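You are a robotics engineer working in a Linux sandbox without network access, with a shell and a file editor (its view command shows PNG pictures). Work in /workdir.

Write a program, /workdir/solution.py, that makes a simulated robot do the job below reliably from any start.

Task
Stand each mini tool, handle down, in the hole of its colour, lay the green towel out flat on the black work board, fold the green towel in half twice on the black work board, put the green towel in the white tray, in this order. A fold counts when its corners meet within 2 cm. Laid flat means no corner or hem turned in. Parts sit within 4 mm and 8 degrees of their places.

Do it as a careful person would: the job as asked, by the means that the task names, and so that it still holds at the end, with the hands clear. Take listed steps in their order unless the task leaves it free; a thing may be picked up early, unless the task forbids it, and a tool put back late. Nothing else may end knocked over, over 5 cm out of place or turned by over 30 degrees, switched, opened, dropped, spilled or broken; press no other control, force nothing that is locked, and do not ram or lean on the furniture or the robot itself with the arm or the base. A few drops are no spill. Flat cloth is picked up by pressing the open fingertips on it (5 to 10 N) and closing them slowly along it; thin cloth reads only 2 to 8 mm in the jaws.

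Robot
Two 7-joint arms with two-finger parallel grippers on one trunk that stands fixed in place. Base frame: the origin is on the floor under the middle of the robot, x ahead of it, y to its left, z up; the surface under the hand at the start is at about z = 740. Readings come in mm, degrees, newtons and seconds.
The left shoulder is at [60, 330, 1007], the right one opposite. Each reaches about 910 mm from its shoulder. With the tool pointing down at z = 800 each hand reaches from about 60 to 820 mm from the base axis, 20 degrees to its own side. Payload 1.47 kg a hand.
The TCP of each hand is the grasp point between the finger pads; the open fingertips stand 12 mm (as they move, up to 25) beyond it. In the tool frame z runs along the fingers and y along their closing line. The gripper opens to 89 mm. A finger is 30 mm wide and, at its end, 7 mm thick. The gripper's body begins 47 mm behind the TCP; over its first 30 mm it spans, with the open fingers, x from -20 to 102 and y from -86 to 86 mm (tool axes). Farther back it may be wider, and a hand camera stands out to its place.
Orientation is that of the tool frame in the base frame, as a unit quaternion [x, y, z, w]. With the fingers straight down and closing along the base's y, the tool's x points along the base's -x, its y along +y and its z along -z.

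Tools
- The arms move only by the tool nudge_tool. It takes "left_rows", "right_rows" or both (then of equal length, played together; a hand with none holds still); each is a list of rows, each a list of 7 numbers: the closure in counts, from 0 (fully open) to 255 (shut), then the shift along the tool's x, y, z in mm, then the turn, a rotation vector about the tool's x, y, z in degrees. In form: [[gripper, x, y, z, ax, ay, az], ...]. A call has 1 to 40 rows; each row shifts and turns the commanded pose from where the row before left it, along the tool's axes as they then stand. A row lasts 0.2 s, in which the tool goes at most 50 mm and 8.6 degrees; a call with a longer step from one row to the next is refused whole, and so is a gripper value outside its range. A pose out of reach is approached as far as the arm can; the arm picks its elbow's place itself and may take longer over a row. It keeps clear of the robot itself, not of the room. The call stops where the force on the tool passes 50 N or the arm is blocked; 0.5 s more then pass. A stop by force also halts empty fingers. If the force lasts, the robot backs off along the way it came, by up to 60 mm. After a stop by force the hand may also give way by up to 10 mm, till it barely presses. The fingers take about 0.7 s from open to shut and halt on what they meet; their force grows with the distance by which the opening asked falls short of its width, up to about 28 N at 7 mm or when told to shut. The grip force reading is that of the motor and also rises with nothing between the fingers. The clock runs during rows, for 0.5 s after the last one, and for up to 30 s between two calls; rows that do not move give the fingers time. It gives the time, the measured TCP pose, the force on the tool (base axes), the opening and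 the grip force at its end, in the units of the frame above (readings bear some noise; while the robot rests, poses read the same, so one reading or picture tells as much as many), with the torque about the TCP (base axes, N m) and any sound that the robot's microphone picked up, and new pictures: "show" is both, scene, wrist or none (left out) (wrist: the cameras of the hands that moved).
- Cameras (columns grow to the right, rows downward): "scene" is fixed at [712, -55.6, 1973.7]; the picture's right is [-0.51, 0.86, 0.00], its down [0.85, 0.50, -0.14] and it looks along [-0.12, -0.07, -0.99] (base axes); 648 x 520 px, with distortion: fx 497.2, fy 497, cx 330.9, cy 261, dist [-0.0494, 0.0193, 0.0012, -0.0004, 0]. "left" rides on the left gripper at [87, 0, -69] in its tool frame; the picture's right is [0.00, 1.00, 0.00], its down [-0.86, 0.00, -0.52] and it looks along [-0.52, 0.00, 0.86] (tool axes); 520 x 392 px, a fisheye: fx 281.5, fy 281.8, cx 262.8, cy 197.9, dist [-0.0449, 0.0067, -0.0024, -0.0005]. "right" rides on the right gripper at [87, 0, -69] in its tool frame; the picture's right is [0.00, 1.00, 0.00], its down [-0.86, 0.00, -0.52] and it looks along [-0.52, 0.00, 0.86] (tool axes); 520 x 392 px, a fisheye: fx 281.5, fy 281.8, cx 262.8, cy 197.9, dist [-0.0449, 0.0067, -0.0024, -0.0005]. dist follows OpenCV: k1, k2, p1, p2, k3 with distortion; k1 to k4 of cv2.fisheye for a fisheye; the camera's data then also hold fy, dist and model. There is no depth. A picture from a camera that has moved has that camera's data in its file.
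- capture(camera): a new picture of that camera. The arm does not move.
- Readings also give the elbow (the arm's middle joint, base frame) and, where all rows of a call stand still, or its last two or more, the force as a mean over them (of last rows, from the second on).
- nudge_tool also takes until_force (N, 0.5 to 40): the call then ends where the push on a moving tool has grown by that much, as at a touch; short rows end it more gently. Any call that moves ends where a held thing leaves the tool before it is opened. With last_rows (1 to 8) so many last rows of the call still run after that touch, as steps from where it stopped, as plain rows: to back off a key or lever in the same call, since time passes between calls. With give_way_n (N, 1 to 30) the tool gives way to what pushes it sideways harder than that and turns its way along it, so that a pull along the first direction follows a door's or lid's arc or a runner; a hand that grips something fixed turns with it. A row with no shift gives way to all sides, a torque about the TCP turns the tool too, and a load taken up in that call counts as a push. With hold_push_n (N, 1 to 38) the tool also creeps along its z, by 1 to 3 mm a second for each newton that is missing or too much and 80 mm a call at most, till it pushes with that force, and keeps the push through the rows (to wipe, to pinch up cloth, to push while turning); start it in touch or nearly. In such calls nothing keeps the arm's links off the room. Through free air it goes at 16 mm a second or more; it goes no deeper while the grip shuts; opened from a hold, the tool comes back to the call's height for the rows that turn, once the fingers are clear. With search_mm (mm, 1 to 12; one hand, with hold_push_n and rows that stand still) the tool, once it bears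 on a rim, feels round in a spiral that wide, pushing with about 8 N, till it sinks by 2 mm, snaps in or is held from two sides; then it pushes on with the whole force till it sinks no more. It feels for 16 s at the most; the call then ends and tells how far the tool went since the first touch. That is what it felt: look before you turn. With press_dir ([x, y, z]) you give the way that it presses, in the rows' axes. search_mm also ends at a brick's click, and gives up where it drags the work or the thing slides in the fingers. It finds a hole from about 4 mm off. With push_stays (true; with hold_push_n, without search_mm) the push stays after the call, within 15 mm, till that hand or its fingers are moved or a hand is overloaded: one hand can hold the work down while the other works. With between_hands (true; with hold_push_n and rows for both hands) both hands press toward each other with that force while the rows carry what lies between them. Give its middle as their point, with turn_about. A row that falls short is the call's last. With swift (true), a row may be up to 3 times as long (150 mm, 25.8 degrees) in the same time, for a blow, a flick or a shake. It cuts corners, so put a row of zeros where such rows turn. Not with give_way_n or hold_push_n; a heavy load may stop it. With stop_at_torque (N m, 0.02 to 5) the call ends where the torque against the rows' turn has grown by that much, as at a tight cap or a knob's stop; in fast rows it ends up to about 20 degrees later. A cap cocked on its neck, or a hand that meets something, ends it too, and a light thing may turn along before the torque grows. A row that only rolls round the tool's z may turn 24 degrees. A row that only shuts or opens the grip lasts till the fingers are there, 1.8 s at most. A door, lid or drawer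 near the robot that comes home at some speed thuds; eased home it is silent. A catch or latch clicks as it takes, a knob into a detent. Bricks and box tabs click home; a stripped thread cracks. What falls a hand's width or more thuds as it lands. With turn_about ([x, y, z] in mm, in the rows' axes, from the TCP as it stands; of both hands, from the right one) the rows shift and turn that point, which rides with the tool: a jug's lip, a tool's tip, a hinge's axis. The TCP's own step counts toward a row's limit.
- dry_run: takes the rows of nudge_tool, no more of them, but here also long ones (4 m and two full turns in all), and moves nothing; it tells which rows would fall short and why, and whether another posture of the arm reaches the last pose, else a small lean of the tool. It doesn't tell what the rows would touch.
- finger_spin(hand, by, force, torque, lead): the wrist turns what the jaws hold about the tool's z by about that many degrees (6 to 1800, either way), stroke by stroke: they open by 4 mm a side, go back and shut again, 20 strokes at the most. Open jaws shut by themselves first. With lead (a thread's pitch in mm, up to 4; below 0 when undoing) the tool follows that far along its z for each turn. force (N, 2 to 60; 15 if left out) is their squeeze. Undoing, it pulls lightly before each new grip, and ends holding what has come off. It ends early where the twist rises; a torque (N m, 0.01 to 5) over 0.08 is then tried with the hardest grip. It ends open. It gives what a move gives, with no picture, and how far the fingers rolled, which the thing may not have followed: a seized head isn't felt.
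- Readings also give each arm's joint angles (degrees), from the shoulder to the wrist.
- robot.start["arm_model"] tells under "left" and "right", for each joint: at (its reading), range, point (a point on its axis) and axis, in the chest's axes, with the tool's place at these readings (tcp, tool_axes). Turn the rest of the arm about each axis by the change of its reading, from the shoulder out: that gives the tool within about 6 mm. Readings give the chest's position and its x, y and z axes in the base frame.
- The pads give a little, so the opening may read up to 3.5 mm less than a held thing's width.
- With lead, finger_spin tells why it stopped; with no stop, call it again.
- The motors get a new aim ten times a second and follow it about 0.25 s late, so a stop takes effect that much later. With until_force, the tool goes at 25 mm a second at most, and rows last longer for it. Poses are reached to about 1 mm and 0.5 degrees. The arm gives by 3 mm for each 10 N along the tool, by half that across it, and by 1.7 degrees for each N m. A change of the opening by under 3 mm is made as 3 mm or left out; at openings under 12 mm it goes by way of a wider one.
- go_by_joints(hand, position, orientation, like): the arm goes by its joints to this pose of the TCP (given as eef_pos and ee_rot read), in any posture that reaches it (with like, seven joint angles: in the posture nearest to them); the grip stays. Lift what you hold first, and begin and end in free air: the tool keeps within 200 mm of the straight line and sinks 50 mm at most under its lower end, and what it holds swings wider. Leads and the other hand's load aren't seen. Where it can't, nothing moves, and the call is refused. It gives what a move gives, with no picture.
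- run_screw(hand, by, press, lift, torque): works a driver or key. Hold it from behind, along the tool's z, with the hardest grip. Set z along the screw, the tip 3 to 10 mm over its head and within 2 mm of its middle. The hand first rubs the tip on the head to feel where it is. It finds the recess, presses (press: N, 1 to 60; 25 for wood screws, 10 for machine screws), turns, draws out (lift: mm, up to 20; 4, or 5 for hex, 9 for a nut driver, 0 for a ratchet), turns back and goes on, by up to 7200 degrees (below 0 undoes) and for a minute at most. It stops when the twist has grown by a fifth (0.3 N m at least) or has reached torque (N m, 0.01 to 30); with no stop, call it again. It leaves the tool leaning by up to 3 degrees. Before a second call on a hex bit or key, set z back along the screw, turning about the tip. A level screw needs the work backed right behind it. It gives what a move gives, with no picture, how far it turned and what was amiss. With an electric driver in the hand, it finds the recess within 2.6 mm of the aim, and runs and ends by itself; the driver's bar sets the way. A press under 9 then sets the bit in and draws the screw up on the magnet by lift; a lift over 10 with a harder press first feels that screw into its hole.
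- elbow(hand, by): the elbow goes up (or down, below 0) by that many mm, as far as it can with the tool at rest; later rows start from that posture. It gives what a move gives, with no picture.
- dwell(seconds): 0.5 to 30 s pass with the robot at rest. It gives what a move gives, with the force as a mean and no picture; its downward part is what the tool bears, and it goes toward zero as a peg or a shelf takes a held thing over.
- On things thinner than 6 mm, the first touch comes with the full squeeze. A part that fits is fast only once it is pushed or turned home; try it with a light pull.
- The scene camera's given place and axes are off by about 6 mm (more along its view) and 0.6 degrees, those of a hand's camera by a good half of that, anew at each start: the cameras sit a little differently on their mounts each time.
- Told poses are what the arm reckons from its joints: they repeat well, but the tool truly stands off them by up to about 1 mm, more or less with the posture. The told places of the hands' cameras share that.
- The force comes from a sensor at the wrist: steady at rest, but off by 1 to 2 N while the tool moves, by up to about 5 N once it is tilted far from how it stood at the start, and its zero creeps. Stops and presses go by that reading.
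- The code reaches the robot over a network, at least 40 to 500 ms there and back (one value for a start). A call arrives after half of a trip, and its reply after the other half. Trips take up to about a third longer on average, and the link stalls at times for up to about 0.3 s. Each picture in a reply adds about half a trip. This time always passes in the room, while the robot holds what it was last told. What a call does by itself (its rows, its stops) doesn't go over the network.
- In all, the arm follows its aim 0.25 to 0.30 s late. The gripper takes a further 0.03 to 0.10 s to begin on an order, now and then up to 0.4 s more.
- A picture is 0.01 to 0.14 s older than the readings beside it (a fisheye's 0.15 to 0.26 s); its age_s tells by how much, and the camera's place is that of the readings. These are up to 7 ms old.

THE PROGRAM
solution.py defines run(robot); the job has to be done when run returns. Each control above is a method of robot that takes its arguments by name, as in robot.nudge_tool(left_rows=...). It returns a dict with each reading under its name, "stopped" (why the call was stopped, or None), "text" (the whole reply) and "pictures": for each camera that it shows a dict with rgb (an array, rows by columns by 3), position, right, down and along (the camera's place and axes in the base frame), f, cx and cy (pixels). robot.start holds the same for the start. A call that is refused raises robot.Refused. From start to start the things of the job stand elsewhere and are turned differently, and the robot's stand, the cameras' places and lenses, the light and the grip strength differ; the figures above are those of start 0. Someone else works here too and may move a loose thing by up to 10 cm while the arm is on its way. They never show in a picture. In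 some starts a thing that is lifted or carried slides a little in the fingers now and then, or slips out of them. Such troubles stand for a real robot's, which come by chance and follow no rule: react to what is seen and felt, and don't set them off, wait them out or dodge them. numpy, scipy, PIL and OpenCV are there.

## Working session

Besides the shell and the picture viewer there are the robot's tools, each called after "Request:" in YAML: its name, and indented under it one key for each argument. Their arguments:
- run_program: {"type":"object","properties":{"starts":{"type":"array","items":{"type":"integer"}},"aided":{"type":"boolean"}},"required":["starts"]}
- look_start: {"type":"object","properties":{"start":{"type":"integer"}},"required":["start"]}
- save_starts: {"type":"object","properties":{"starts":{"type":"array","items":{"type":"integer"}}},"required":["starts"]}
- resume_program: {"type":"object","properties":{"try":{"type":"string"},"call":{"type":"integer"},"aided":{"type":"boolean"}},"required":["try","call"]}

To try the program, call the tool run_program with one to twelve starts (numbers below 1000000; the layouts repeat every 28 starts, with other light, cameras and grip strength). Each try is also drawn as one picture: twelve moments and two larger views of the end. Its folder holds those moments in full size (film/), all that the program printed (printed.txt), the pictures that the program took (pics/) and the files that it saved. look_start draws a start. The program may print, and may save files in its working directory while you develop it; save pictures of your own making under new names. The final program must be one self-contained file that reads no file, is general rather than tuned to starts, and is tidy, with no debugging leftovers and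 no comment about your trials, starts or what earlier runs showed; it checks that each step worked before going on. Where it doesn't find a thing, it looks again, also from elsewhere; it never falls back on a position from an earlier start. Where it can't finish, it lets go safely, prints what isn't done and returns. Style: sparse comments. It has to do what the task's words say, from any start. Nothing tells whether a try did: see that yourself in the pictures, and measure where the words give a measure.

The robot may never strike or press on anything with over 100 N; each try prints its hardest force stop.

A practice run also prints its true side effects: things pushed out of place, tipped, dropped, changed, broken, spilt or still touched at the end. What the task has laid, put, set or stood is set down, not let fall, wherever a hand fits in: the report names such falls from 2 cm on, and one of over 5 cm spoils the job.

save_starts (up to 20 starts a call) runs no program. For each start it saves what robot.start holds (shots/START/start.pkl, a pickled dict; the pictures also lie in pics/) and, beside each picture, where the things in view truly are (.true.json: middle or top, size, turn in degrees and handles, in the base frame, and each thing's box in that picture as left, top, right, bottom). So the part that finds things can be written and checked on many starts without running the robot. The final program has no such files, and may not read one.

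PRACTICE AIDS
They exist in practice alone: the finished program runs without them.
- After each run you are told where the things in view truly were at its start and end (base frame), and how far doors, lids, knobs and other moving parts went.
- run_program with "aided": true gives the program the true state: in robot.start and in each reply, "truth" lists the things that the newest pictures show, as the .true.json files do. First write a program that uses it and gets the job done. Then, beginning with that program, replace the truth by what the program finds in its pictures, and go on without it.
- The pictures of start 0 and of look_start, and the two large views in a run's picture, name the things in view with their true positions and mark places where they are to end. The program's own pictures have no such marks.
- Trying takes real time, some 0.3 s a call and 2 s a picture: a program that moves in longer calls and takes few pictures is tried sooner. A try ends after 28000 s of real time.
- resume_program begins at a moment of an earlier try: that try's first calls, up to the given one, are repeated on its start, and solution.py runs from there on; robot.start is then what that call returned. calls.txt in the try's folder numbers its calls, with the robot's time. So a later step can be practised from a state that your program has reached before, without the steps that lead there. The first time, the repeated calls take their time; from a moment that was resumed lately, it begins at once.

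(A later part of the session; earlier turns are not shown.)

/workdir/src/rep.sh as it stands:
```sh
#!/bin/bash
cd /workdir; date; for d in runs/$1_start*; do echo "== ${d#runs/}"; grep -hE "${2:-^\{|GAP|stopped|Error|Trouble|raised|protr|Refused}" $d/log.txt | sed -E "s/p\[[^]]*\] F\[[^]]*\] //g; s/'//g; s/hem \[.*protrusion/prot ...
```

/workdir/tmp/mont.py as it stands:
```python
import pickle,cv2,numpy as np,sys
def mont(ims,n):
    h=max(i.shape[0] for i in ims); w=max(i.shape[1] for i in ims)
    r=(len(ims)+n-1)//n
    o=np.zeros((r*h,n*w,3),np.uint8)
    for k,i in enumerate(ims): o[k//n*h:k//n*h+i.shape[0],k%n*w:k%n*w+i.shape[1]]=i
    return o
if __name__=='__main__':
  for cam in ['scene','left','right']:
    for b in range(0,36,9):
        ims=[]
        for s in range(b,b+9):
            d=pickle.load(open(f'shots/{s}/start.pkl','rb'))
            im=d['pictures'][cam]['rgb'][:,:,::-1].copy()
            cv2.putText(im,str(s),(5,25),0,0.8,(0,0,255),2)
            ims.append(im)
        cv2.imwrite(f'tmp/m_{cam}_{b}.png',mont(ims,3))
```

Request:
run_program:
  starts: [147,149,154,167,148,164,140,162,143,166,152,145]
  aided: true

```text
start 147: the program ran to its end; ended at 643 s after 208 calls; force stops 0; side effects: none; picture: runs/037_start147/film.png
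truly, at the start (base frame, mm): mini trowel middle [485.0, 230.0, 756.0], turned 179.0 degrees; mini dibber middle [529.0, 234.0, 756.0], turned 179.0 degrees; mini rake middle [573.0, 232.0, 758.0], turned 179.0 degrees; mini brush middle [617.0, 236.0, 756.0], turned 178.0 degrees; mini spade middle [661.0, 234.0, 756.0], turned 179.0 degrees; mini lifter middle [705.0, 233.0, 756.0], turned 179.0 degrees; mini tamper middle [749.0, 238.0, 756.0], turned 179.0 degrees; mini pick middle [793.0, 232.0, 756.0], turned 180.0 degrees; green towel middle [634.0, -102.0, 749.0], its own corners [[386.0, -10.0, 741.0], [464.0, -299.0, 752.0], [873.0, -189.0, 750.0], [792.0, 96.0, 750.0]], 100% lying open; black work board top [725.0, -135.0, 749.0], turned -90.0 degrees; tray top [625.0, -460.0, 753.0], turned -90.0 degrees; black work board middle [725.0, -135.0, 744.0], turned -90.0 degrees; tool block middle [644.0, 109.0, 770.0], turned 8.0 degrees
truly, at the end (base frame, mm): mini trowel middle [626.0, 125.0, 827.0], turned -73.0 degrees; mini dibber middle [536.0, 80.0, 823.0], turned -73.0 degrees; mini rake middle [689.0, 134.0, 825.0], turned -73.0 degrees; mini brush middle [753.0, 141.0, 821.0], turned -72.0 degrees; mini spade middle [563.0, 116.0, 823.0], turned -73.0 degrees; mini lifter middle [724.0, 105.0, 824.0], turned -73.0 degrees; mini tamper middle [599.0, 88.0, 819.0], turned -72.0 degrees; mini pick middle [662.0, 97.0, 825.0], turned -82.0 degrees; green towel middle [624.0, -458.0, 757.0], its own corners [[522.0, -385.0, 756.0], [525.0, -382.0, 757.0], [527.0, -395.0, 760.0], [527.0, -389.0, 754.0]], 27% lying open; black work board top [725.0, -135.0, 749.0], turned -90.0 degrees; tray top [625.0, -460.0, 753.0], turned -90.0 degrees;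 white tray middle [625.0, -460.0, 764.0], turned -90.0 degrees; tool block middle [644.0, 110.0, 769.0], turned 8.0 degrees; planted trough middle [495.0, -810.0, 790.0], turned -90.0 degrees; tube end middle [377.0, -719.0, 755.0], turned 37.0 degrees; tube end middle [333.0, -719.0, 755.0], turned 48.0 degrees
truly, parts that move: light switch rocker turns from -7 (shut) to 7 (open) degrees: 7 at the start, 7 to 7 on the way, 7 at the end

start 149: the program ran to its end; ended at 436 s after 168 calls; force stops 0; side effects: none; picture: runs/037_start149/film.png
truly, at the start (base frame, mm): mini trowel middle [485.0, 230.0, 756.0], turned 179.0 degrees; mini dibber middle [529.0, 234.0, 756.0], turned 179.0 degrees; mini rake middle [573.0, 232.0, 758.0], turned 179.0 degrees; mini brush middle [617.0, 236.0, 756.0], turned 178.0 degrees; mini spade middle [661.0, 234.0, 756.0], turned 179.0 degrees; mini lifter middle [705.0, 233.0, 756.0], turned 179.0 degrees; mini tamper middle [749.0, 238.0, 756.0], turned 179.0 degrees; mini pick middle [793.0, 232.0, 756.0], turned 180.0 degrees; green towel middle [671.0, -121.0, 750.0], its own corners [[418.0, -43.0, 743.0], [513.0, -328.0, 752.0], [915.0, -195.0, 750.0], [816.0, 88.0, 750.0]], 100% lying open; black work board top [725.0, -135.0, 749.0], turned -90.0 degrees; tray top [625.0, -460.0, 753.0], turned -90.0 degrees; tool block middle [640.0, 95.0, 770.0], turned 1.0 degrees; white tray middle [625.0, -460.0, 764.0], turned -90.0 degrees; black work board middle [725.0, -135.0, 744.0], turned -90.0 degrees
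truly, at the end (base frame, mm): mini trowel middle [623.0, 111.0, 827.0], turned -79.0 degrees; mini dibber middle [527.0, 79.0, 823.0], turned -79.0 degrees; mini rake middle [686.0, 114.0, 825.0], turned -79.0 degrees; mini brush middle [751.0, 114.0, 821.0], turned -79.0 degrees; mini spade middle [559.0, 112.0, 823.0], turned -79.0 degrees; mini lifter middle [719.0, 81.0, 824.0], turned -80.0 degrees; mini tamper middle [591.0, 80.0, 819.0], turned -76.0 degrees; mini pick middle [656.0, 81.0, 825.0], turned -87.0 degrees; green towel middle [549.0, -89.0, 753.0], its own corners [[618.0, 18.0, 752.0], [620.0, 13.0, 753.0], [610.0, 8.0, 755.0], [614.0, 12.0, 750.0]], 28% lying open; black work board top [725.0, -135.0, 749.0], turned -90.0 degrees; tray top [625.0, -460.0, 753.0], turned -90.0 degrees; black work board middle [725.0, -135.0, 744.0], turned -90.0 degrees; tool block middle [639.0, 96.0, 769.0], turned 1.0 degrees; white tray middle [625.0, -460.0, 764.0], turned -90.0 degrees
truly, parts that move: light switch rocker turns from -7 (shut) to 7 (open) degrees: 7 at the start, 7 to 7 on the way, 7 at the end

start 154: the program ran to its end; ended at 545 s after 209 calls; force stops 0; side effects: none; picture: runs/037_start154/film.png
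truly, at the start (base frame, mm): mini trowel middle [485.0, 130.0, 756.0], turned 179.0 degrees; mini dibber middle [529.0, 134.0, 756.0], turned 179.0 degrees; mini rake middle [573.0, 132.0, 758.0], turned 179.0 degrees; mini brush middle [617.0, 136.0, 756.0], turned 178.0 degrees; mini spade middle [661.0, 134.0, 756.0], turned 179.0 degrees; mini lifter middle [705.0, 133.0, 756.0], turned 179.0 degrees; mini tamper middle [749.0, 138.0, 756.0], turned 179.0 degrees; mini pick middle [793.0, 132.0, 756.0], turned 180.0 degrees; green towel middle [643.0, -218.0, 750.0], its own corners [[398.0, -120.0, 741.0], [470.0, -411.0, 752.0], [880.0, -309.0, 750.0], [804.0, -22.0, 750.0]], 100% lying open; black work board top [725.0, -235.0, 749.0], turned -90.0 degrees; tray top [625.0, -560.0, 753.0], turned -90.0 degrees
truly, at the end (base frame, mm): mini trowel middle [620.0, 18.0, 827.0], turned -79.0 degrees; mini dibber middle [524.0, -15.0, 823.0], turned -77.0 degrees; mini rake middle [683.0, 19.0, 825.0], turned -77.0 degrees; mini brush middle [747.0, 18.0, 821.0], turned -79.0 degrees; mini spade middle [557.0, 17.0, 823.0], turned -77.0 degrees; mini lifter middle [716.0, -14.0, 824.0], turned -85.0 degrees; mini tamper middle [587.0, -15.0, 819.0], turned -83.0 degrees; mini pick middle [653.0, -15.0, 825.0], turned -94.0 degrees; green towel middle [633.0, -565.0, 763.0], its own corners [[529.0, -481.0, 754.0], [529.0, -481.0, 756.0], [531.0, -493.0, 758.0], [668.0, -534.0, 761.0]], 27% lying open; black work board top [725.0, -235.0, 749.0], turned -90.0 degrees; tray top [625.0, -560.0, 753.0], turned -90.0 degrees; white tray middle [625.0, -560.0, 764.0], turned -90.0 degrees; tool block middle [636.0, 1.0, 769.0], turned 0.0 degrees; planted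 trough middle [495.0, -910.0, 790.0], turned -90.0 degrees; tube end middle [377.0, -819.0, 755.0], turned 37.0 degrees; tube end middle [333.0, -819.0, 755.0], turned 48.0 degrees
truly, parts that move: light switch rocker turns from -7 (shut) to 7 (open) degrees: 7 at the start, 7 to 7 on the way, 7 at the end

start 167: the program ran to its end; ended at 609 s after 194 calls; force stops 0; side effects: none; picture: runs/037_start167/film.png
truly, at the start (base frame, mm): mini trowel middle [485.0, 280.0, 756.0], turned 179.0 degrees; mini dibber middle [529.0, 284.0, 756.0], turned 179.0 degrees; mini rake middle [573.0, 282.0, 758.0], turned 179.0 degrees; mini brush middle [617.0, 286.0, 756.0], turned 178.0 degrees; mini spade middle [661.0, 284.0, 756.0], turned 179.0 degrees; mini lifter middle [705.0, 283.0, 756.0], turned 179.0 degrees; mini tamper middle [749.0, 288.0, 756.0], turned 179.0 degrees; mini pick middle [793.0, 282.0, 756.0], turned 180.0 degrees; green towel middle [642.0, -65.0, 749.0], its own corners [[397.0, 32.0, 741.0], [468.0, -258.0, 752.0], [878.0, -158.0, 750.0], [804.0, 131.0, 750.0]], 100% lying open; black work board top [725.0, -85.0, 749.0], turned -90.0 degrees; tray top [625.0, -410.0, 753.0], turned -90.0 degrees
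truly, at the end (base frame, mm): mini trowel middle [619.0, 162.0, 827.0], turned -79.0 degrees; mini dibber middle [522.0, 130.0, 823.0], turned -82.0 degrees; mini rake middle [682.0, 166.0, 825.0], turned -79.0 degrees; mini brush middle [747.0, 165.0, 821.0], turned -79.0 degrees; mini spade middle [554.0, 162.0, 823.0], turned -79.0 degrees; mini lifter middle [714.0, 133.0, 824.0], turned -82.0 degrees; mini tamper middle [586.0, 131.0, 819.0], turned -79.0 degrees; mini pick middle [650.0, 132.0, 825.0], turned -84.0 degrees; green towel middle [623.0, -408.0, 757.0], its own corners [[530.0, -337.0, 754.0], [520.0, -336.0, 756.0], [518.0, -351.0, 762.0], [531.0, -345.0, 754.0]], 28% lying open; black work board top [725.0, -85.0, 749.0], turned -90.0 degrees; tray top [625.0, -410.0, 753.0], turned -90.0 degrees; white tray middle [625.0, -410.0, 764.0], turned -90.0 degrees; tool block middle [634.0, 147.0, 769.0], turned 1.0 degrees; planted trough middle [495.0, -760.0, 790.0], turned -90.0 degrees; tube end middle [333.0, -669.0, 755.0], turned 48.0 degrees
truly, parts that move: light switch rocker turns from -7 (shut) to 7 (open) degrees: 7 at the start, 7 to 7 on the way, 7 at the end

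start 148: the program ran to its end; ended at 539 s after 197 calls; force stops 0; side effects: none; picture: runs/037_start148/film.png
truly, at the start (base frame, mm): mini trowel middle [485.0, 230.0, 756.0], turned 179.0 degrees; mini dibber middle [529.0, 234.0, 756.0], turned 179.0 degrees; mini rake middle [573.0, 232.0, 758.0], turned 179.0 degrees; mini brush middle [617.0, 236.0, 756.0], turned 178.0 degrees; mini spade middle [661.0, 234.0, 756.0], turned 179.0 degrees; mini lifter middle [705.0, 233.0, 756.0], turned 179.0 degrees; mini tamper middle [749.0, 238.0, 756.0], turned 179.0 degrees; mini pick middle [793.0, 232.0, 756.0], turned 180.0 degrees; green towel middle [680.0, -112.0, 750.0], its own corners [[480.0, 63.0, 750.0], [451.0, -236.0, 752.0], [872.0, -279.0, 750.0], [899.0, 20.0, 750.0]], 100% lying open; black work board top [725.0, -135.0, 749.0], turned -90.0 degrees; tray top [625.0, -460.0, 753.0], turned -90.0 degrees; white tray middle [625.0, -460.0, 764.0], turned -90.0 degrees; black work board middle [725.0, -135.0, 744.0], turned -90.0 degrees; tool block middle [641.0, 94.0, 770.0], turned 0.0 degrees
truly, at the end (base frame, mm): mini trowel middle [618.0, 115.0, 827.0], turned -83.0 degrees; mini dibber middle [522.0, 81.0, 823.0], turned -77.0 degrees; mini rake middle [682.0, 117.0, 825.0], turned -80.0 degrees; mini brush middle [746.0, 115.0, 821.0], turned -78.0 degrees; mini spade middle [553.0, 113.0, 823.0], turned -77.0 degrees; mini lifter middle [715.0, 83.0, 824.0], turned -78.0 degrees; mini tamper middle [587.0, 81.0, 819.0], turned -77.0 degrees; mini pick middle [650.0, 83.0, 825.0], turned -82.0 degrees; green towel middle [627.0, -457.0, 757.0], its own corners [[525.0, -386.0, 755.0], [527.0,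 -385.0, 761.0], [534.0, -395.0, 765.0], [530.0, -391.0, 754.0]], 28% lying open; black work board top [725.0, -135.0, 749.0], turned -90.0 degrees; tray top [625.0, -460.0, 753.0], turned -90.0 degrees; white tray middle [625.0, -460.0, 764.0], turned -90.0 degrees; tool block middle [634.0, 99.0, 769.0], turned 1.0 degrees; planted trough middle [495.0, -810.0, 790.0], turned -90.0 degrees; tube end middle [333.0, -719.0, 755.0], turned 48.0 degrees

start 164: the program ran to its end; ended at 558 s after 211 calls; force stops 0; side effects: none; picture: runs/037_start164/film.png
truly, at the start (base frame, mm): mini trowel middle [485.0, 280.0, 756.0], turned 179.0 degrees; mini dibber middle [529.0, 284.0, 756.0], turned 179.0 degrees; mini rake middle [573.0, 282.0, 758.0], turned 179.0 degrees; mini brush middle [617.0, 286.0, 756.0], turned 178.0 degrees; mini spade middle [661.0, 284.0, 756.0], turned 179.0 degrees; mini lifter middle [705.0, 283.0, 756.0], turned 179.0 degrees; mini tamper middle [749.0, 288.0, 756.0], turned 179.0 degrees; mini pick middle [793.0, 282.0, 756.0], turned 180.0 degrees; green towel middle [613.0, -109.0, 749.0], its own corners [[360.0, -33.0, 741.0], [455.0, -308.0, 766.0], [856.0, -182.0, 750.0], [759.0, 101.0, 750.0]], 100% lying open; black work board top [725.0, -85.0, 749.0], turned -90.0 degrees; tray top [625.0, -410.0, 753.0], turned -90.0 degrees; tool block middle [640.0, 143.0, 769.0], turned 0.0 degrees
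truly, at the end (base frame, mm): mini trowel middle [625.0, 161.0, 827.0], turned -81.0 degrees; mini dibber middle [529.0, 129.0, 823.0], turned -83.0 degrees; mini rake middle [689.0, 162.0, 825.0], turned -80.0 degrees; mini brush middle [753.0, 159.0, 821.0], turned -82.0 degrees; mini spade middle [561.0, 161.0, 823.0], turned -81.0 degrees; mini lifter middle [721.0, 129.0, 824.0], turned -80.0 degrees; mini tamper middle [593.0, 129.0, 819.0], turned -84.0 degrees; mini pick middle [657.0, 128.0, 825.0], turned -87.0 degrees; green towel middle [636.0, -409.0, 764.0], its own corners [[527.0, -349.0, 754.0], [513.0, -337.0, 755.0], [514.0, -352.0, 762.0], [643.0, -408.0, 755.0]], 28% lying open; black work board top [725.0, -85.0, 749.0], turned -90.0 degrees; tray top [625.0, -410.0, 753.0], turned -90.0 degrees; white tray middle [625.0, -410.0, 764.0], turned -90.0 degrees; tool block middle [640.0, 144.0, 769.0], turned 0.0 degrees; planted trough middle [495.0, -760.0, 790.0], turned -90.0 degrees; tube end middle [377.0, -669.0, 755.0], turned 37.0 degrees; tube end middle [333.0, -669.0, 755.0], turned 48.0 degrees
truly, parts that move: light switch rocker turns from -7 (shut) to 7 (open) degrees: 7 at the start, 7 to 7 on the way, 7 at the end

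start 140: the program ran to its end; ended at 598 s after 200 calls; force stops 0; side effects: none; picture: runs/037_start140/film.png
truly, at the start (base frame, mm): mini trowel middle [485.0, 230.0, 756.0], turned 179.0 degrees; mini dibber middle [529.0, 234.0, 756.0], turned 179.0 degrees; mini rake middle [573.0, 232.0, 758.0], turned 179.0 degrees; mini brush middle [617.0, 236.0, 756.0], turned 178.0 degrees; mini spade middle [661.0, 234.0, 756.0], turned 179.0 degrees; mini lifter middle [705.0, 233.0, 756.0], turned 179.0 degrees; mini tamper middle [749.0, 238.0, 756.0], turned 179.0 degrees; mini pick middle [793.0, 232.0, 756.0], turned 180.0 degrees; green towel middle [662.0, -113.0, 750.0], its own corners [[427.0, 11.0, 748.0], [468.0, -287.0, 752.0], [887.0, -232.0, 750.0], [846.0, 65.0, 750.0]], 100% lying open; black work board top [725.0, -135.0, 749.0], turned -90.0 degrees; tray top [625.0, -460.0, 753.0], turned -90.0 degrees; tool block middle [640.0, 93.0, 769.0], turned 0.0 degrees; black work board middle [725.0, -135.0, 744.0], turned -90.0 degrees; white tray middle [625.0, -460.0, 764.0], turned -90.0 degrees
truly, at the end (base frame, mm): mini trowel middle [615.0, 118.0, 827.0], turned -81.0 degrees; mini dibber middle [518.0, 83.0, 823.0], turned -77.0 degrees; mini rake middle [678.0, 119.0, 825.0], turned -82.0 degrees; mini brush middle [743.0, 118.0, 821.0], turned -80.0 degrees; mini spade middle [550.0, 117.0, 823.0], turned -78.0 degrees; mini lifter middle [711.0, 86.0, 824.0], turned -78.0 degrees; mini tamper middle [582.0, 85.0, 819.0], turned -76.0 degrees; mini pick middle [647.0, 86.0, 825.0], turned -87.0 degrees; green towel middle [625.0, -462.0, 758.0], its own corners [[536.0, -389.0, 755.0], [520.0,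 -383.0, 754.0], [522.0, -397.0, 756.0], [540.0, -396.0, 754.0]], 27% lying open; black work board top [725.0, -135.0, 749.0], turned -90.0 degrees; tray top [625.0, -460.0, 753.0], turned -90.0 degrees; white tray middle [625.0, -460.0, 764.0], turned -90.0 degrees; tool block middle [631.0, 101.0, 769.0], turned 1.0 degrees; planted trough middle [495.0, -810.0, 790.0], turned -90.0 degrees; tube end middle [377.0, -719.0, 755.0], turned 37.0 degrees; tube end middle [333.0, -719.0, 755.0], turned 48.0 degrees

start 162: the program ran to its end; ended at 531 s after 194 calls; force stops 0; side effects: none; picture: runs/037_start162/film.png
truly, at the start (base frame, mm): mini trowel middle [485.0, 230.0, 756.0], turned 179.0 degrees; mini dibber middle [529.0, 234.0, 756.0], turned 179.0 degrees; mini rake middle [573.0, 232.0, 758.0], turned 179.0 degrees; mini brush middle [617.0, 236.0, 756.0], turned 178.0 degrees; mini spade middle [661.0, 234.0, 756.0], turned 179.0 degrees; mini lifter middle [705.0, 233.0, 756.0], turned 179.0 degrees; mini tamper middle [749.0, 238.0, 756.0], turned 179.0 degrees; mini pick middle [793.0, 232.0, 756.0], turned 180.0 degrees; green towel middle [656.0, -138.0, 750.0], its own corners [[405.0, -55.0, 741.0], [494.0, -341.0, 752.0], [898.0, -217.0, 750.0], [807.0, 69.0, 750.0]], 100% lying open; black work board top [725.0, -135.0, 749.0], turned -90.0 degrees; tray top [625.0, -460.0, 753.0], turned -90.0 degrees; black work board middle [725.0, -135.0, 744.0], turned -90.0 degrees; tool block middle [640.0, 93.0, 769.0], turned 0.0 degrees
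truly, at the end (base frame, mm): mini trowel middle [624.0, 110.0, 827.0], turned -80.0 degrees; mini dibber middle [527.0, 78.0, 823.0], turned -79.0 degrees; mini rake middle [687.0, 111.0, 825.0], turned -80.0 degrees; mini brush middle [752.0, 110.0, 821.0], turned -80.0 degrees; mini spade middle [559.0, 110.0, 823.0], turned -80.0 degrees; mini lifter middle [720.0, 78.0, 824.0], turned -78.0 degrees; mini tamper middle [592.0, 77.0, 819.0], turned -79.0 degrees; mini pick middle [656.0, 78.0, 825.0], turned -83.0 degrees; green towel middle [626.0, -459.0, 757.0], its own corners [[525.0, -387.0, 755.0], [527.0, -382.0, 756.0], [531.0, -393.0, 759.0], [531.0, -391.0, 754.0]], 27% lying open; black work board top [725.0, -135.0, 749.0], turned -90.0 degrees; tray top [625.0, -460.0, 753.0], turned -90.0 degrees; white tray middle [625.0, -460.0, 764.0], turned -90.0 degrees; tool block middle [640.0, 94.0, 769.0], turned 0.0 degrees; planted trough middle [495.0, -810.0, 790.0], turned -90.0 degrees; tube end middle [377.0, -719.0, 755.0], turned 37.0 degrees; tube end middle [333.0, -719.0, 755.0], turned 48.0 degrees
truly, parts that move: light switch rocker turns from -7 (shut) to 7 (open) degrees: 7 at the start, 7 to 7 on the way, 7 at the end

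start 143: the program ran to its end; ended at 526 s after 201 calls; force stops 0; side effects: none; picture: runs/037_start143/film.png
truly, at the start (base frame, mm): mini trowel middle [485.0, 180.0, 756.0], turned 179.0 degrees; mini dibber middle [529.0, 184.0, 756.0], turned 179.0 degrees; mini rake middle [573.0, 182.0, 758.0], turned 179.0 degrees; mini brush middle [617.0, 186.0, 756.0], turned 178.0 degrees; mini spade middle [661.0, 183.0, 756.0], turned 179.0 degrees; mini lifter middle [705.0, 183.0, 756.0], turned 179.0 degrees; mini tamper middle [749.0, 187.0, 756.0], turned 179.0 degrees; mini pick middle [793.0, 182.0, 756.0], turned 180.0 degrees; green towel middle [652.0, -183.0, 750.0], its own corners [[407.0, -82.0, 741.0], [475.0, -374.0, 752.0], [888.0, -280.0, 750.0], [818.0, 12.0, 750.0]], 100% lying open; black work board top [725.0, -185.0, 749.0], turned -90.0 degrees; tray top [625.0, -510.0, 753.0], turned -90.0 degrees
truly, at the end (base frame, mm): mini trowel middle [624.0, 60.0, 827.0], turned -80.0 degrees; mini dibber middle [528.0, 28.0, 823.0], turned -80.0 degrees; mini rake middle [689.0, 61.0, 825.0], turned -80.0 degrees; mini brush middle [752.0, 60.0, 821.0], turned -80.0 degrees; mini spade middle [560.0, 60.0, 823.0], turned -80.0 degrees; mini lifter middle [720.0, 28.0, 824.0], turned -80.0 degrees; mini tamper middle [592.0, 27.0, 819.0], turned -77.0 degrees; mini pick middle [656.0, 28.0, 825.0], turned -89.0 degrees; green towel middle [637.0, -509.0, 763.0], its own corners [[529.0, -442.0, 754.0], [512.0, -435.0, 754.0], [516.0, -450.0, 765.0], [691.0, -478.0, 754.0]], 26% lying open; black work board top [725.0, -185.0, 749.0], turned -90.0 degrees; tray top [625.0, -510.0, 753.0], turned -90.0 degrees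; white tray middle [625.0, -510.0, 764.0], turned -90.0 degrees; tool block middle [640.0, 44.0, 769.0], turned 0.0 degrees; planted trough middle [495.0, -860.0, 790.0], turned -90.0 degrees; tube end middle [377.0, -769.0, 755.0], turned 37.0 degrees; tube end middle [333.0, -769.0, 755.0], turned 48.0 degrees

start 166: the program ran to its end; ended at 551 s after 176 calls; force stops 0; side effects: none; picture: runs/037_start166/film.png
truly, at the start (base frame, mm): mini trowel middle [485.0, 130.0, 756.0], turned 179.0 degrees; mini dibber middle [529.0, 134.0, 756.0], turned 179.0 degrees; mini rake middle [573.0, 132.0, 758.0], turned 179.0 degrees; mini brush middle [617.0, 136.0, 756.0], turned 178.0 degrees; mini spade middle [661.0, 134.0, 756.0], turned 179.0 degrees; mini lifter middle [705.0, 133.0, 756.0], turned 179.0 degrees; mini tamper middle [749.0, 138.0, 756.0], turned 179.0 degrees; mini pick middle [793.0, 132.0, 756.0], turned 180.0 degrees; green towel middle [659.0, -216.0, 750.0], its own corners [[454.0, -46.0, 750.0], [434.0, -346.0, 752.0], [855.0, -378.0, 750.0], [875.0, -79.0, 750.0]], 100% lying open; black work board top [725.0, -235.0, 749.0], turned -90.0 degrees; tray top [625.0, -560.0, 753.0], turned -90.0 degrees
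truly, at the end (base frame, mm): mini trowel middle [623.0, 9.0, 827.0], turned -78.0 degrees; mini dibber middle [528.0, -22.0, 823.0], turned -80.0 degrees; mini rake middle [688.0, 11.0, 825.0], turned -78.0 degrees; mini brush middle [752.0, 9.0, 821.0], turned -80.0 degrees; mini spade middle [560.0, 10.0, 824.0], turned -80.0 degrees; mini lifter middle [720.0, -23.0, 824.0], turned -79.0 degrees; mini tamper middle [592.0, -22.0, 819.0], turned -82.0 degrees; mini pick middle [656.0, -22.0, 825.0], turned -92.0 degrees; green towel middle [628.0, -549.0, 757.0], its own corners [[525.0, -491.0, 755.0], [526.0, -480.0, 755.0], [530.0, -490.0, 760.0], [531.0, -497.0, 754.0]], 28% lying open; black work board top [725.0, -235.0, 749.0], turned -90.0 degrees; tray top [625.0, -560.0, 753.0], turned -90.0 degrees; white tray middle [625.0, -560.0, 764.0], turned -90.0 degrees; tool block middle [640.0, -7.0, 769.0], turned 0.0 degrees; planted trough middle [495.0, -910.0, 790.0], turned -90.0 degrees; tube end middle [377.0, -819.0, 755.0], turned 37.0 degrees; tube end middle [333.0, -819.0, 755.0], turned 48.0 degrees
truly, parts that move: light switch rocker turns from -7 (shut) to 7 (open) degrees: 7 at the start, 7 to 7 on the way, 7 at the end

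start 152: the program ran to its end; ended at 496 s after 172 calls; force stops 0; side effects: none; picture: runs/037_start152/film.png
truly, at the start (base frame, mm): mini trowel middle [485.0, 130.0, 756.0], turned 179.0 degrees; mini dibber middle [529.0, 134.0, 756.0], turned 179.0 degrees; mini rake middle [573.0, 132.0, 758.0], turned 179.0 degrees; mini brush middle [617.0, 136.0, 756.0], turned 178.0 degrees; mini spade middle [661.0, 134.0, 756.0], turned 179.0 degrees; mini lifter middle [705.0, 133.0, 756.0], turned 179.0 degrees; mini tamper middle [749.0, 138.0, 756.0], turned 179.0 degrees; mini pick middle [793.0, 132.0, 756.0], turned 180.0 degrees; green towel middle [725.0, -255.0, 750.0], its own corners [[531.0, -73.0, 750.0], [492.0, -370.0, 752.0], [911.0, -429.0, 750.0], [949.0, -132.0, 750.0]], 100% lying open; black work board top [725.0, -235.0, 749.0], turned -90.0 degrees; tray top [625.0, -560.0, 753.0], turned -90.0 degrees
truly, at the end (base frame, mm): mini trowel middle [625.0, 9.0, 827.0], turned -82.0 degrees; mini dibber middle [529.0, -23.0, 823.0], turned -80.0 degrees; mini rake middle [689.0, 11.0, 825.0], turned -80.0 degrees; mini brush middle [752.0, 9.0, 821.0], turned -80.0 degrees; mini spade middle [561.0, 9.0, 823.0], turned -81.0 degrees; mini lifter middle [721.0, -23.0, 824.0], turned -84.0 degrees; mini tamper middle [593.0, -23.0, 819.0], turned -84.0 degrees; mini pick middle [657.0, -23.0, 825.0], turned -93.0 degrees; green towel middle [668.0, -550.0, 773.0], its own corners [[523.0, -489.0, 754.0], [511.0, -488.0, 754.0], [718.0, -502.0, 754.0], [651.0, -475.0, 754.0]], 28% lying open; black work board top [725.0, -235.0, 749.0], turned -90.0 degrees; tray top [625.0, -560.0, 753.0], turned -90.0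 degrees; white tray middle [625.0, -560.0, 764.0], turned -90.0 degrees; tool block middle [640.0, -7.0, 769.0], turned 0.0 degrees; planted trough middle [495.0, -910.0, 790.0], turned -90.0 degrees; tube end middle [333.0, -819.0, 755.0], turned 48.0 degrees; tube end middle [289.0, -819.0, 755.0], turned 37.0 degrees
truly, parts that move: light switch rocker turns from -7 (shut) to 7 (open) degrees: 7 at the start, 7 to 7 on the way, 7 at the end

start 145: the program ran to its end; ended at 488 s after 171 calls; force stops 0; side effects: none; picture: runs/037_start145/film.png
truly, at the start (base frame, mm): mini trowel middle [485.0, 330.0, 756.0], turned 179.0 degrees; mini dibber middle [529.0, 334.0, 756.0], turned 179.0 degrees; mini rake middle [573.0, 332.0, 758.0], turned 179.0 degrees; mini brush middle [617.0, 336.0, 756.0], turned 178.0 degrees; mini spade middle [661.0, 334.0, 756.0], turned 179.0 degrees; mini lifter middle [705.0, 333.0, 756.0], turned 179.0 degrees; mini tamper middle [749.0, 338.0, 756.0], turned 179.0 degrees; mini pick middle [793.0, 332.0, 756.0], turned 180.0 degrees; green towel middle [641.0, -12.0, 750.0], its own corners [[419.0, 132.0, 741.0], [433.0, -167.0, 751.0], [855.0, -149.0, 750.0], [839.0, 150.0, 750.0]], 100% lying open; black work board top [725.0, -35.0, 749.0], turned -90.0 degrees; tray top [625.0, -360.0, 753.0], turned -90.0 degrees; tool block middle [640.0, 193.0, 769.0], turned 0.0 degrees; black work board middle [725.0, -35.0, 744.0], turned -90.0 degrees; white tray middle [625.0, -360.0, 764.0], turned -90.0 degrees
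truly, at the end (base frame, mm): mini trowel middle [619.0, 214.0, 827.0], turned -82.0 degrees; mini dibber middle [522.0, 187.0, 823.0], turned -84.0 degrees; mini rake middle [682.0, 213.0, 825.0], turned -81.0 degrees; mini brush middle [747.0, 210.0, 821.0], turned -82.0 degrees; mini spade middle [555.0, 217.0, 823.0], turned -80.0 degrees; mini lifter middle [714.0, 179.0, 824.0], turned -82.0 degrees; mini tamper middle [586.0, 183.0, 819.0], turned -82.0 degrees; mini pick middle [650.0, 181.0, 825.0], turned -86.0 degrees; green towel middle [630.0, -365.0, 765.0], its own corners [[526.0, -290.0, 754.0], [525.0, -288.0, 756.0], [517.0, -299.0, 756.0], [663.0, -349.0, 760.0]], 25% lying open; black work board top [725.0, -35.0, 749.0], turned -90.0 degrees; tray top [625.0, -360.0, 753.0], turned -90.0 degrees; white tray middle [625.0, -360.0, 764.0], turned -90.0 degrees; tool block middle [634.0, 198.0, 769.0], turned -2.0 degrees; planted trough middle [495.0, -710.0, 790.0], turned -90.0 degrees; tube end middle [377.0, -619.0, 755.0], turned 37.0 degrees; tube end middle [333.0, -619.0, 755.0], turned 48.0 degrees
```

```bash
cd /workdir; sh src/rep.sh 037 'GAP|stopped|Error|Trouble|raised l|Refused|TEXT|PRINT|LIFTED|LOWERED|depth' | sed -E 's/ t [0-9.]+ true \[\[[^;]*//g; s/ g[0-9]+//g; s/raised //g' | cut -c1-900
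```

```text
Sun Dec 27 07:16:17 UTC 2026
== 037_start140
 depth 0.4;LIFTED l w75.9;LOWERED [640.0, 94.0, 769.0] 0.0; depth -14.9; l w2.4 | r w2.4;GAP1 fold1 [8, -5] [3, -4] [211. 213.] [301. 305.]; l w2.4 | r w2.7;GAP2 MAX 14 rel [[6, 10, 0], [6, 10, 4], [-6, 6, 6]] [153. 146.] [214. 206.]; l w39.6 | r w3.9;GAP3 MAX 23 rel [[-4, 7, 1], [-20, 13, 0], [-18, -1, 2]] [202. 210.] [143. 152.] t 598;
== 037_start143
 depth -0.9;LIFTED l w75.9;LOWERED [640.0, 43.0, 769.0] 0.0; depth -15.1; l w2.4 | r w2.4;GAP1 fold1 [9, -3] [5, -3] [210. 212.] [299. 307.]; l w2.4 | r w2.8;GAP2 MAX 15 rel [[-1, 15, 0], [9, 8, 2], [-4, 3, 6]] [155. 134.] [215. 201.]; l w40.2 | r w3.5;GAP3 MAX 184 rel [[-162, 36, 0], [-179, 43, 0], [-175, 28, 11]] [200. 216.] [100. 160.] t 525;
== 037_start145
 depth -5.5; l w2.3 | r w2.3;GAP1 fold1 [9, -4] [4, -3] [212. 212.] [301. 304.]; l w2.8 | r w2.8;GAP2 MAX 14 rel [[4, 9, 1], [3, 9, 3], [-10, 7, 5]] [151. 148.] [213. 206.]; l w40.0 | r w3.2;GAP3 MAX 154 rel [[-137, 59, -6], [-138, 61, -4], [-146, 50, -4]] [196. 219.] [102. 154.] t 487;
== 037_start147
 depth 9.5;LIFTED l w76.0;LOWERED [644.0, 110.0, 769.0] 8.0; depth -19.6; l w2.8 | r w2.4;GAP1 fold1 [9, -5] [5, -4] [212. 212.] [297. 305.]; l w2.4 | r w2.8;GAP2 MAX 13 rel [[7, 10, 1], [6, 9, 3], [-6, 7, 5]] [152. 144.] [214. 204.]; l w40.0 | r w4.4;GAP3 MAX 13 rel [[-5, 4, 2], [-2, 7, 3], [0, -6, 6]] [205. 209.] [149. 148.] t 643;
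== 037_start148
 depth 4.7;LIFTED l w76.0;LOWERED [641.0, 93.0, 769.0] 0.0; depth -15.8; l w2.5 | r w2.5;GAP1 fold1 [8, -4] [4, -4] [211. 212.] [302. 306.]; l w2.5 | r w2.9;GAP2 MAX 13 rel [[7, 10, 1], [7, 9, 3], [-4, 4, 5]] [153. 147.] [214. 207.]; l w39.6 | r w4.3;GAP3 MAX 16 rel [[-5, 5, 1], [-3, 6, 7], [4, -4, 11]] [207. 210.] [147. 146.] t 538;
== 037_start149
 depth 13.6;LIFTED l w76.0;LOWERED [640.0, 96.0, 769.0] 1.0; depth -12.8; l w2.3 | r w2.3;GAP1 fold1 [6, -4] [6, -4] [191. 213.] [301. 312.]; l w2.3 | r w2.7; raise Trouble("a move ended early: " + why);<run_path>.Trouble: a move ended early: fell short;PRINT CRASH;
== 037_start152
 depth -27.1; l w2.4 | r w2.4;GAP1 fold1 [10, -30] [44, -29] [208. 229.] [298. 308.]; l w1.9 | r w2.7;GAP2 MAX 204 rel [[41, 32, 0], [39, 33, 2], [-50, -151, 8]] [144. 150.] [233. 219.]; l w40.5 | r w3.5;GAP3 MAX 207 rel [[-128, -14, 0], [-140, -13, 0], [67, -27, 0]] [273. 228.] [130. 115.] t 495;
== 037_start154
 depth 22.5;LIFTED l w75.8;LOWERED [638.0, -10.0, 769.0] -2.0; depth -11.9; l w2.2 | r w2.2;GAP1 fold1 [15, -4] [5, -3] [209. 214.] [299. 304.]; l w2.2 | r w3.0;GAP2 MAX 15 rel [[5, 15, 0], [5, 13, 2], [-6, 8, 5]] [151. 146.] [212. 206.]; l w39.6 | r w4.1;GAP3 MAX 148 rel [[-139, 53, -7], [-139, 53, -5], [-137, 41, -3]] [203. 211.] [129. 144.] t 545;
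== 037_start162
 depth 4.0;LIFTED l w75.9;LOWERED [640.0, 94.0, 769.0] 0.0; depth -15.4; l w2.3 | r w2.3;GAP1 fold1 [8, -4] [5, -3] [211. 213.] [301. 306.]; l w2.3 | r w2.6;GAP2 MAX 12 rel [[4, 8, 1], [8, 8, 3], [-2, 0, 5]] [156. 140.] [211. 204.]; l w40.3 | r w5.3;GAP3 MAX 12 rel [[-6, 4, 1], [-4, 9, 2], [0, -2, 5]] [202. 209.] [151. 148.] t 531;
== 037_start164
 depth 0.4;LIFTED l w75.9;LOWERED [640.0, 144.0, 769.0] 0.0; TEXT t 90.1 right hand out of reach, approached as far as the arm can: row 2 (row 2: the arm is stretched; short by 11.0 mm and 0.0 degrees); depth -16.4; l w2.4 | r w2.4;GAP1 fold1 [8, -4] [5, -4] [210. 211.] [301. 309.]; l w2.4 | r w2.8;GAP2 MAX 22 rel [[5, 8, 1], [21, 7, 2], [7, 5, 5]] [160. 160.] [217. 198.]; l w39.5 | r w3.1;GAP3 MAX 148 rel [[-116, 59, -1], [-130, 71, 0], [-129, 56, 7]] [202. 213.] [115. 162.] t 557;
== 037_start166
 depth -3.8; l w2.4 | r w2.7;GAP1 fold1 [12, -2] [4, -3] [210. 213.] [300. 305.]; l w2.7 | r w2.7;GAP2 MAX 16 rel [[1, 12, 1], [15, 6, 2], [6, 4, 4]] [155. 145.] [217. 202.]; l w40.0 | r w5.3;GAP3 MAX 17 rel [[-6, 6, 1], [-5, 17, 1], [-1, 7, 6]] [195. 209.] [152. 157.] t 550;
== 037_start167
 depth 14.2;LIFTED l w76.0;LOWERED [639.0, 146.0, 769.0] 1.0; depth -14.8; l w2.4 | r w2.4;GAP1 fold1 [8, -4] [4, -3] [211. 211.] [299. 306.]; l w2.8 | r w2.8;GAP2 MAX 15 rel [[6, 10, 1], [5, 8, 3], [-7, 5, 7]] [152. 145.] [211. 206.]; l w40.4 | r w4.4;GAP3 MAX 20 rel [[-1, 8, 0], [-11, 9, 2], [-13, -6, 8]] [201. 208.] [148. 146.] t 608;
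```

```bash
cd /workdir/src; ls -lt x*.py | head -20 | awk '{print $6,$7,$8,$9}'; cat x12.py x13.py x14.py x16.py | cut -c1-220; grep -h -E "track|stood|Trying" ../runs/037_start140/log.txt | cut -c1-170
```

```text
Dec 27 06:50 x5.py
Dec 27 06:40 x16.py
Dec 27 06:25 x15.py
Dec 27 05:34 x14.py
Dec 27 05:27 x13.py
Dec 27 05:19 x12.py
Dec 27 05:14 xt.py
Dec 27 05:09 x11.py
Dec 27 05:05 x10.py
Dec 27 04:52 x9.py
Dec 27 04:35 x8.py
Dec 27 04:24 x7.py
Dec 27 04:12 x6.py
Dec 27 03:01 x4.py
Dec 27 02:55 xr.py
Dec 27 02:42 x3.py
Dec 27 01:47 x2.py
Dec 27 01:47 xc.py
Dec 27 01:40 x1.py

V = dict(edge=445, over=12, push=5, deg=4, f=30, gap=11, pin=7, inl=22, inr=18, low=741.8, H=140, short=30, zend=10, rel=50, stage=9)
def pin_pose(pin, side, u, tilt, w):
    R = frame(side, turn(np.cross(-Z, u), tilt) @ -Z)
    return pin - R[:, 2] * finger_reach(w) - R[:, 1] * np.sign(R[:, 1] @ u) * w / 2, R
def edge_pinch(bot, pins, u, w0):
    def tilt(w): return math.degrees(math.asin((BOARD + 2.5 - V['low']) / (w + 7)))
    def pose(h, t, w): return pin_pose(pins[h][0], pins[h][1], u, t, w)
    def run(steps, rest, show='none'):
        rows = {}
        for h in pins:
            poses = [pose(h, *s) for s in steps]
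            rows[h] = [bot.row(w, R.T @ (q - p), np.degrees(rotvec(R.T @ S))) for (p, R), (q, S), (_, w) in zip(poses, poses[1:], steps[1:])] + [bot.row(steps[-1][1])] * rest
            bot.asked[h] = steps[-1][1]
        bot.play(rows, show, hold_push_n=V['pin'])
    Towel(bot, None).touch({h: pose(h, tilt(w0), w0) for h in pins}, w0, V['pin'])
    sh(bot, 'touch', list(pins))
    w1 = max(p[0] for p, _ in pins.values()) - V['edge'] + 4
    run([(tilt(w), w) for w in np.linspace(w0, w1, 8)], 3, 'wrist'); sh(bot, 'engaged', list(pins)); ptc(bot, '  ')
    run([(t, w1) for t in np.linspace(tilt(w1), 2, 6)], 3, 'wrist'); sh(bot, 'rolled', list(pins)); ptc(bot, '  ')
    run([(2, w) for w in np.linspace(w1, 0, 6)], 4, 'wrist'); sh(bot, 'shut', list(pins)); ptc(bot, '  ')
    bot.shift({h: Z * 30 for h in pins}, 3, rest=3, show='wrist'); sh(bot, 'raised', list(pins)); ptc(bot, '  ')
def run(robot):
    V.update(VARIANTS[START]); log(VARIANTS[START])
    bot = Robot(robot); T = Towel(bot, None); ptc(bot, 'begin')
    spots = {'left': np.array([433., -38 - V['inl'], 751]), 'right': np.array([431., -249 + V['inr'], 751])}
    pins = {h: (at_height(p + X * V['f'], BOARD + 2.5), SIDES[h] * Y) for h, p in spots.items()}
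    edge_pinch(bot, pins, X, V['f'] + V['gap'])

V = dict(path=[(120, 125), (80, 95), (53, 50)], low=[(25, 22), (0, 10), (-15, 9)], rel=40, adv=20, out=[(20, 6), (30, 80)], lv=14, lean=0)
def run(robot):
    V.update(VARIANTS[START]); log(VARIANTS[START])
    bot = Robot(robot); T = Towel(bot, None); ptc(bot, 'begin'); bot.asked = dict(left=0, right=0)
    R = {h: frame(SIDES[h] * Y) for h in HANDS}
    tips = {h: at_height(bot.pose(h)[0], BOARD) for h in HANDS}
    t = tc(); far = (t[1] + t[2]) / 2; d = flat(far + Y * 16 - tips['right'])
    bot.move({h: [tip_pose(tips[h] + d - X * back + Z * up, R[h]) for back, up in V['path']] for h in HANDS}, step=V['lv'], look=True); ptc(bot, 'over')
    bot.move({h: [tip_pose(tips[h] + d - X * back + Z * up, R[h]) for back, up in V['low']] for h in HANDS}, step=V['lv'], look=True); ptc(bot, 'down')
    bot.shift({h: X * V['adv'] for h in HANDS}, 4, width=V['rel'], rest=3, show='wrist'); ptc(bot, 'open')
    bot.move({h: [(bot.pose(h)[0] + X * a + Z * b, R[h]) for a, b in V['out']] for h in HANDS}, step=12, look=True); ptc(bot, 'clear')
    log('GAP2', gaps())

V = {}
def run(robot):
    bot = Robot(robot); ptc(bot, 'begin')
    bot.move({'left': [(np.array([470, 40, 960.]), frame(Y))], 'right': [(np.array([470, -230, 900.]), frame(-Y))]})
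    bot.fly('left', (np.array([470, 30, 990.]), frame(-Y)))
    bot.move({'left': [(np.array([470, 0, 900.]), frame(-Y))]}, width=dict(left=45, right=45))
    log(bot.joints('left'), bot.joints('right'))
    r = robot.dry_run(left_rows=[bot.row(45, (5, 0, 0))] * 24)
    log(r['text'][:600])
    for y in (-50, -100, -150):
        for lean in (0, 8, 16):
            R = turn(X, -lean) @ frame(-Y)
            log(y, lean, max(x for x in range(500, 760, 5) if bot.posture('left', tip_pose(np.array([x, y, 760.]), R)) is not None))

def run(robot):
    V = VARIANTS[START]; bot = Robot(robot); T = Towel(bot, None); log(V)
    R = frame(Y); tip = np.array([*V['at'], BOARD + 2.]); d = np.array([*V['d'], 0.])
    R = T.leaning('right', [tip + Z * 120], R, X)
    poses = {'right': tip_pose(tip, R)}
    T.bring(poses, opening=8)
    T.touch(poses, 8, V['push']); sh(bot, 'touch', ['right'])
    for k in range(V['n']):
        bot.shift({'right': d}, 3, rest=2, hold_push_n=V['push'], show='wrist'); sh(bot, 'pull', ['right']); ptc(bot, ''); log(TRUTH.get('tool block', {}).get('centre'), TRUTH.get('tool block', {}).get('yaw'))
    bot.shift({'right': Z * 90}, 3)
    bot.fly('right', bot.viewpoint('right', np.array([660, -90 + V['s'], BOARD]), 450, Y, 13), width=FULL_OPEN)
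    ptc(bot, 'end'); log(TRUTH.get('tool block', {}).get('centre'), TRUTH.get('tool block', {}).get('yaw'))
   track (array([-0.4, -0.1]), 8) 
   track (array([-0.7, -0.6]), 5) inhand err [-0.6  0.1  2.2] tilt 0
   stood 6 drift [0. 0.] t 146.6 (array([719.,  78., 824.]), 0, -79.0) real 292
   track (array([-0.6, -0.5]), 4) inhand err [-0.3 -0.4  2.2] tilt 0
   stood 4 drift [0. 0.] t 172.5 (array([655.,  79., 825.]), 0, -88.0) real 335
   track (array([-0.4,  0.1]), 5) inhand err [ 0.2 -0.   1.1] tilt 0
   stood 2 drift [0. 0.] t 200.1 (array([591.,  79., 819.]), 0, -77.0) real 379
   track (array([-0.2, -0.2]), 5) inhand err [0.3 0.2 2. ] tilt 0
   stood 0 drift [0. 0.] t 224.9 (array([527.,  79., 823.]), 0, -78.0) real 419
   track (array([-0.6, -0.8]), 7) inhand err [ 0.  -0.4  2.7] tilt 0
   stood 7 drift [0. 0.] t 250.3 (array([751., 110., 821.]), 0, -80.0) real 459
   track (array([-0.5, -0.3]), 6) inhand err [-0.3  1.4 -3.9] tilt 3
   stood 5 drift [-1.4 -0.9] t 292.4 (array([684., 114., 825.]), 0, -82.0) real 537
   track (array([-2.6,  1.4]), 8) 
   track (array([-0.,  0.]), 4) inhand err [ 0.4 -0.7  2.6] tilt 0
   stood 3 drift [-3.   3.1] t 337.5 (array([615., 118., 827.]), 0, -81.0) real 636
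   track (array([-0.1,  0. ]), 4) inhand err [ 0.  -0.3  1.9] tilt 0
   stood 1 drift [0. 0.] t 362.9 (array([550., 117., 823.]), 0, -78.0) real 682
```

```bash
cd /workdir; cat dev/f3.py; cat dev/f2.py; for s in 143 145 154 164 140 147; do echo == $s; awk '/^GAP2/{f=1} f' runs/037_start$s/log.txt | grep -E "overhang|closed| up t|over t|laid" | cut -c1-200; done; python3 dev/f3.py 037 -5,-4,-3,-2 8 143 145 154 164 140 147
```

```text
# f3.py RUN a:b starts... : per start the last right pictures
import sys,glob,cv2,os
sys.path.insert(0,'/workdir/tmp')
from mont import mont
run=sys.argv[1]; idx=[int(i) for i in sys.argv[2].split(',')]; cols=int(sys.argv[3]); ims=[]
for s in sys.argv[4:]:
    fs=sorted(glob.glob('/workdir/runs/%s_start%s/pics/*_right.png'%(run,s)))
    for f in [fs[i] for i in idx]:
        im=cv2.imread(f)[20:330,90:440]; im=cv2.resize(im,None,fx=.75,fy=.75,interpolation=cv2.INTER_AREA)
        im=(255*(im/255.)**.8).astype('uint8')
        cv2.putText(im,s+' '+os.path.basename(f)[:-4],(5,20),0,.5,(0,0,255),2); ims.append(im)
cv2.imwrite('/workdir/tmp/s.png',mont(ims,cols))
# f2.py RUN starts... : per start the wrist pictures of one hand around fold 2
import sys,glob,cv2,os
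sys.path.insert(0,'/workdir/tmp')
from mont import mont
run=sys.argv[1]; hand=sys.argv[2]; a,b=map(int,sys.argv[3].split(':')); ims=[]
for s in sys.argv[4:]:
    fs=sorted(glob.glob('/workdir/runs/%s_start%s/pics/*_left.png'%(run,s)))
    fs=fs[a:b or None]
    for f in fs:
        f=f.replace('left',hand)
        im=cv2.imread(f); im=cv2.resize(im,None,fx=.75,fy=.75,interpolation=cv2.INTER_AREA)
        im=(255*(im/255.)**.8).astype('uint8')
        cv2.putText(im,s+' '+os.path.basename(f)[:-4],(5,20),0,.6,(0,0,255),2); ims.append(im)
cv2.imwrite('/workdir/tmp/s.png',mont(ims,len(fs)))
== 143
  overhang [19.4] edge 446.1 t 488.6 true [[425, -107, 748], [432, -98, 752], [434, -112, 755], [440, -107, 750]]
  closed l p[399.9  80.4 991.1] F[0.  0.6 0.6] w40.2 g0 | r p[ 462.2 -147.7  782.6] F[-2.   2.4  8.1] w5.6 g19
  up t 506.2 true [[452, -112, 794], [449, -99, 804], [465, -113, 808], [440, -109, 749]]
  over t 513.8 true [[740, -443, 994], [732, -432, 1003], [751, -447, 1009], [726, -481, 796]]
  laid t 519.9 true [[544, -444, 771], [539, -431, 782], [558, -444, 786], [692, -478, 754]]
== 145
  overhang [22.7] edge 445.9 t 438.0 true [[433, 5, 751], [433, 3, 753], [435, -10, 755], [442, 1, 750]]
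  overhang [18.9] edge 445.7 t 447.8 true [[429, 4, 749], [428, 2, 753], [430, -11, 755], [437, 0, 749]]
  closed l p[399.8 236.9 991.1] F[-0.2  0.3 -0.3] w40.0 g0 | r p[460.6 -47.3 781.2] F[-1.   1.5  6.9] w3.2 g28
  up t 464.9 true [[434, -9, 781], [448, -2, 781], [463, -8, 803], [438, -6, 747]]
  over t 472.4 true [[722, -300, 998], [738, -288, 995], [751, -292, 1015], [742, -298, 806]]
  laid t 478.9 true [[534, -287, 754], [534, -288, 760], [550, -292, 780], [663, -348, 761]]
== 154
  overhang [23.1] edge 445.3 t 497.9 true [[432, -138, 748], [434, -139, 752], [439, -149, 755], [448, -143, 750]]
  overhang [19.] edge 445.4 t 506.9 true [[427, -138, 748], [429, -139, 752], [434, -149, 755], [443, -143, 750]]
  closed l p[398.6  37.1 991.3] F[ 0.   0.  -0.4] w39.6 g0 | r p[ 460.8 -188.7  779.6] F[-2.   0.1  7. ] w6.3 g13
  up t 522.5 true [[452, -139, 794], [453, -140, 798], [462, -149, 800], [445, -145, 750]]
  over t 530.6 true [[740, -484, 1002], [742, -485, 1007], [752, -493, 1010], [751, -539, 808]]
  laid t 536.8 true [[539, -481, 769], [538, -484, 776], [548, -493, 780], [668, -534, 760]]
== 164
  overhang [26.2] edge 444.4 t 499.2 true [[435, -61, 751], [437, -45, 751], [437, -59, 755], [443, -67, 750]]
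  overhang [20.7] edge 444.8 t 509.1 true [[429, -62, 751], [430, -46, 752], [430, -60, 755], [437, -67, 750]]
  overhang [17.9] edge 444.6 t 519.1 true [[426, -61, 750], [427, -45, 752], [427, -59, 754], [434, -66, 749]]
  closed l p[400.2 182.1 991.5] F[ 0.2  0.  -0.5] w39.5 g0 | r p[459.2 -94.5 780.8] F[-1.6 -0.4  7.4] w5.2 g27
  up t 536.2 true [[456, -64, 792], [451, -51, 793], [467, -67, 807], [439, -68, 748]]
  over t 543.4 true [[747, -348, 997], [743, -335, 998], [757, -351, 1012], [730, -353, 795]]
  laid t 549.6 true [[549, -348, 769], [543, -335, 770], [563, -352, 784], [644, -408, 754]]
== 140
  overhang [22.8] edge 446.6 t 546.1 true [[431, -89, 750], [431, -90, 753], [435, -102, 755], [441, -96, 750]]
  overhang [17.8] edge 446.5 t 556.5 true [[426, -90, 748], [426, -91, 752], [430, -103, 755], [436, -96, 749]]
  closed l p[398.7 138.7 990.6] F[-0.4  0.9 -0.4] w39.6 g0 | r p[ 462.3 -139.6  782.5] F[0.7 2.  7.1] w3.9 g28
  up t 574.1 true [[437, -102, 784], [454, -90, 806], [463, -100, 808], [436, -113, 769]]
  over t 581.9 true [[731, -399, 991], [746, -385, 1011], [754, -396, 1014], [725, -410, 974]]
  laid t 588.4 true [[535, -397, 761], [547, -383, 785], [555, -393, 787], [539, -400, 754]]
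== 147
  overhang [21.2] edge 446.1 t 586.8 true [[429, -92, 751], [429, -94, 753], [431, -107, 755], [439, -99, 750]]
  overhang [18.4] edge 445.9 t 598.5 true [[427, -92, 750], [427, -94, 752], [429, -107, 754], [437, -99, 749]]
  closed l p[399.6 148.8 992.5] F[-0.2 -0.1 -1. ] w40.0 g0 | r p[ 460.  -141.6  781.5] F[-1.6  0.4  7.8] w8.4 g18
  up t 617.4 true [[451, -95, 800], [462, -95, 804], [463, -104, 804], [453, -101, 792]]
  over t 625.5 true [[744, -383, 1005], [751, -385, 1010], [753, -394, 1009], [746, -391, 997]]
  laid t 632.3 true [[541, -385, 782], [548, -385, 785], [554, -394, 785], [543, -392, 774]]
```

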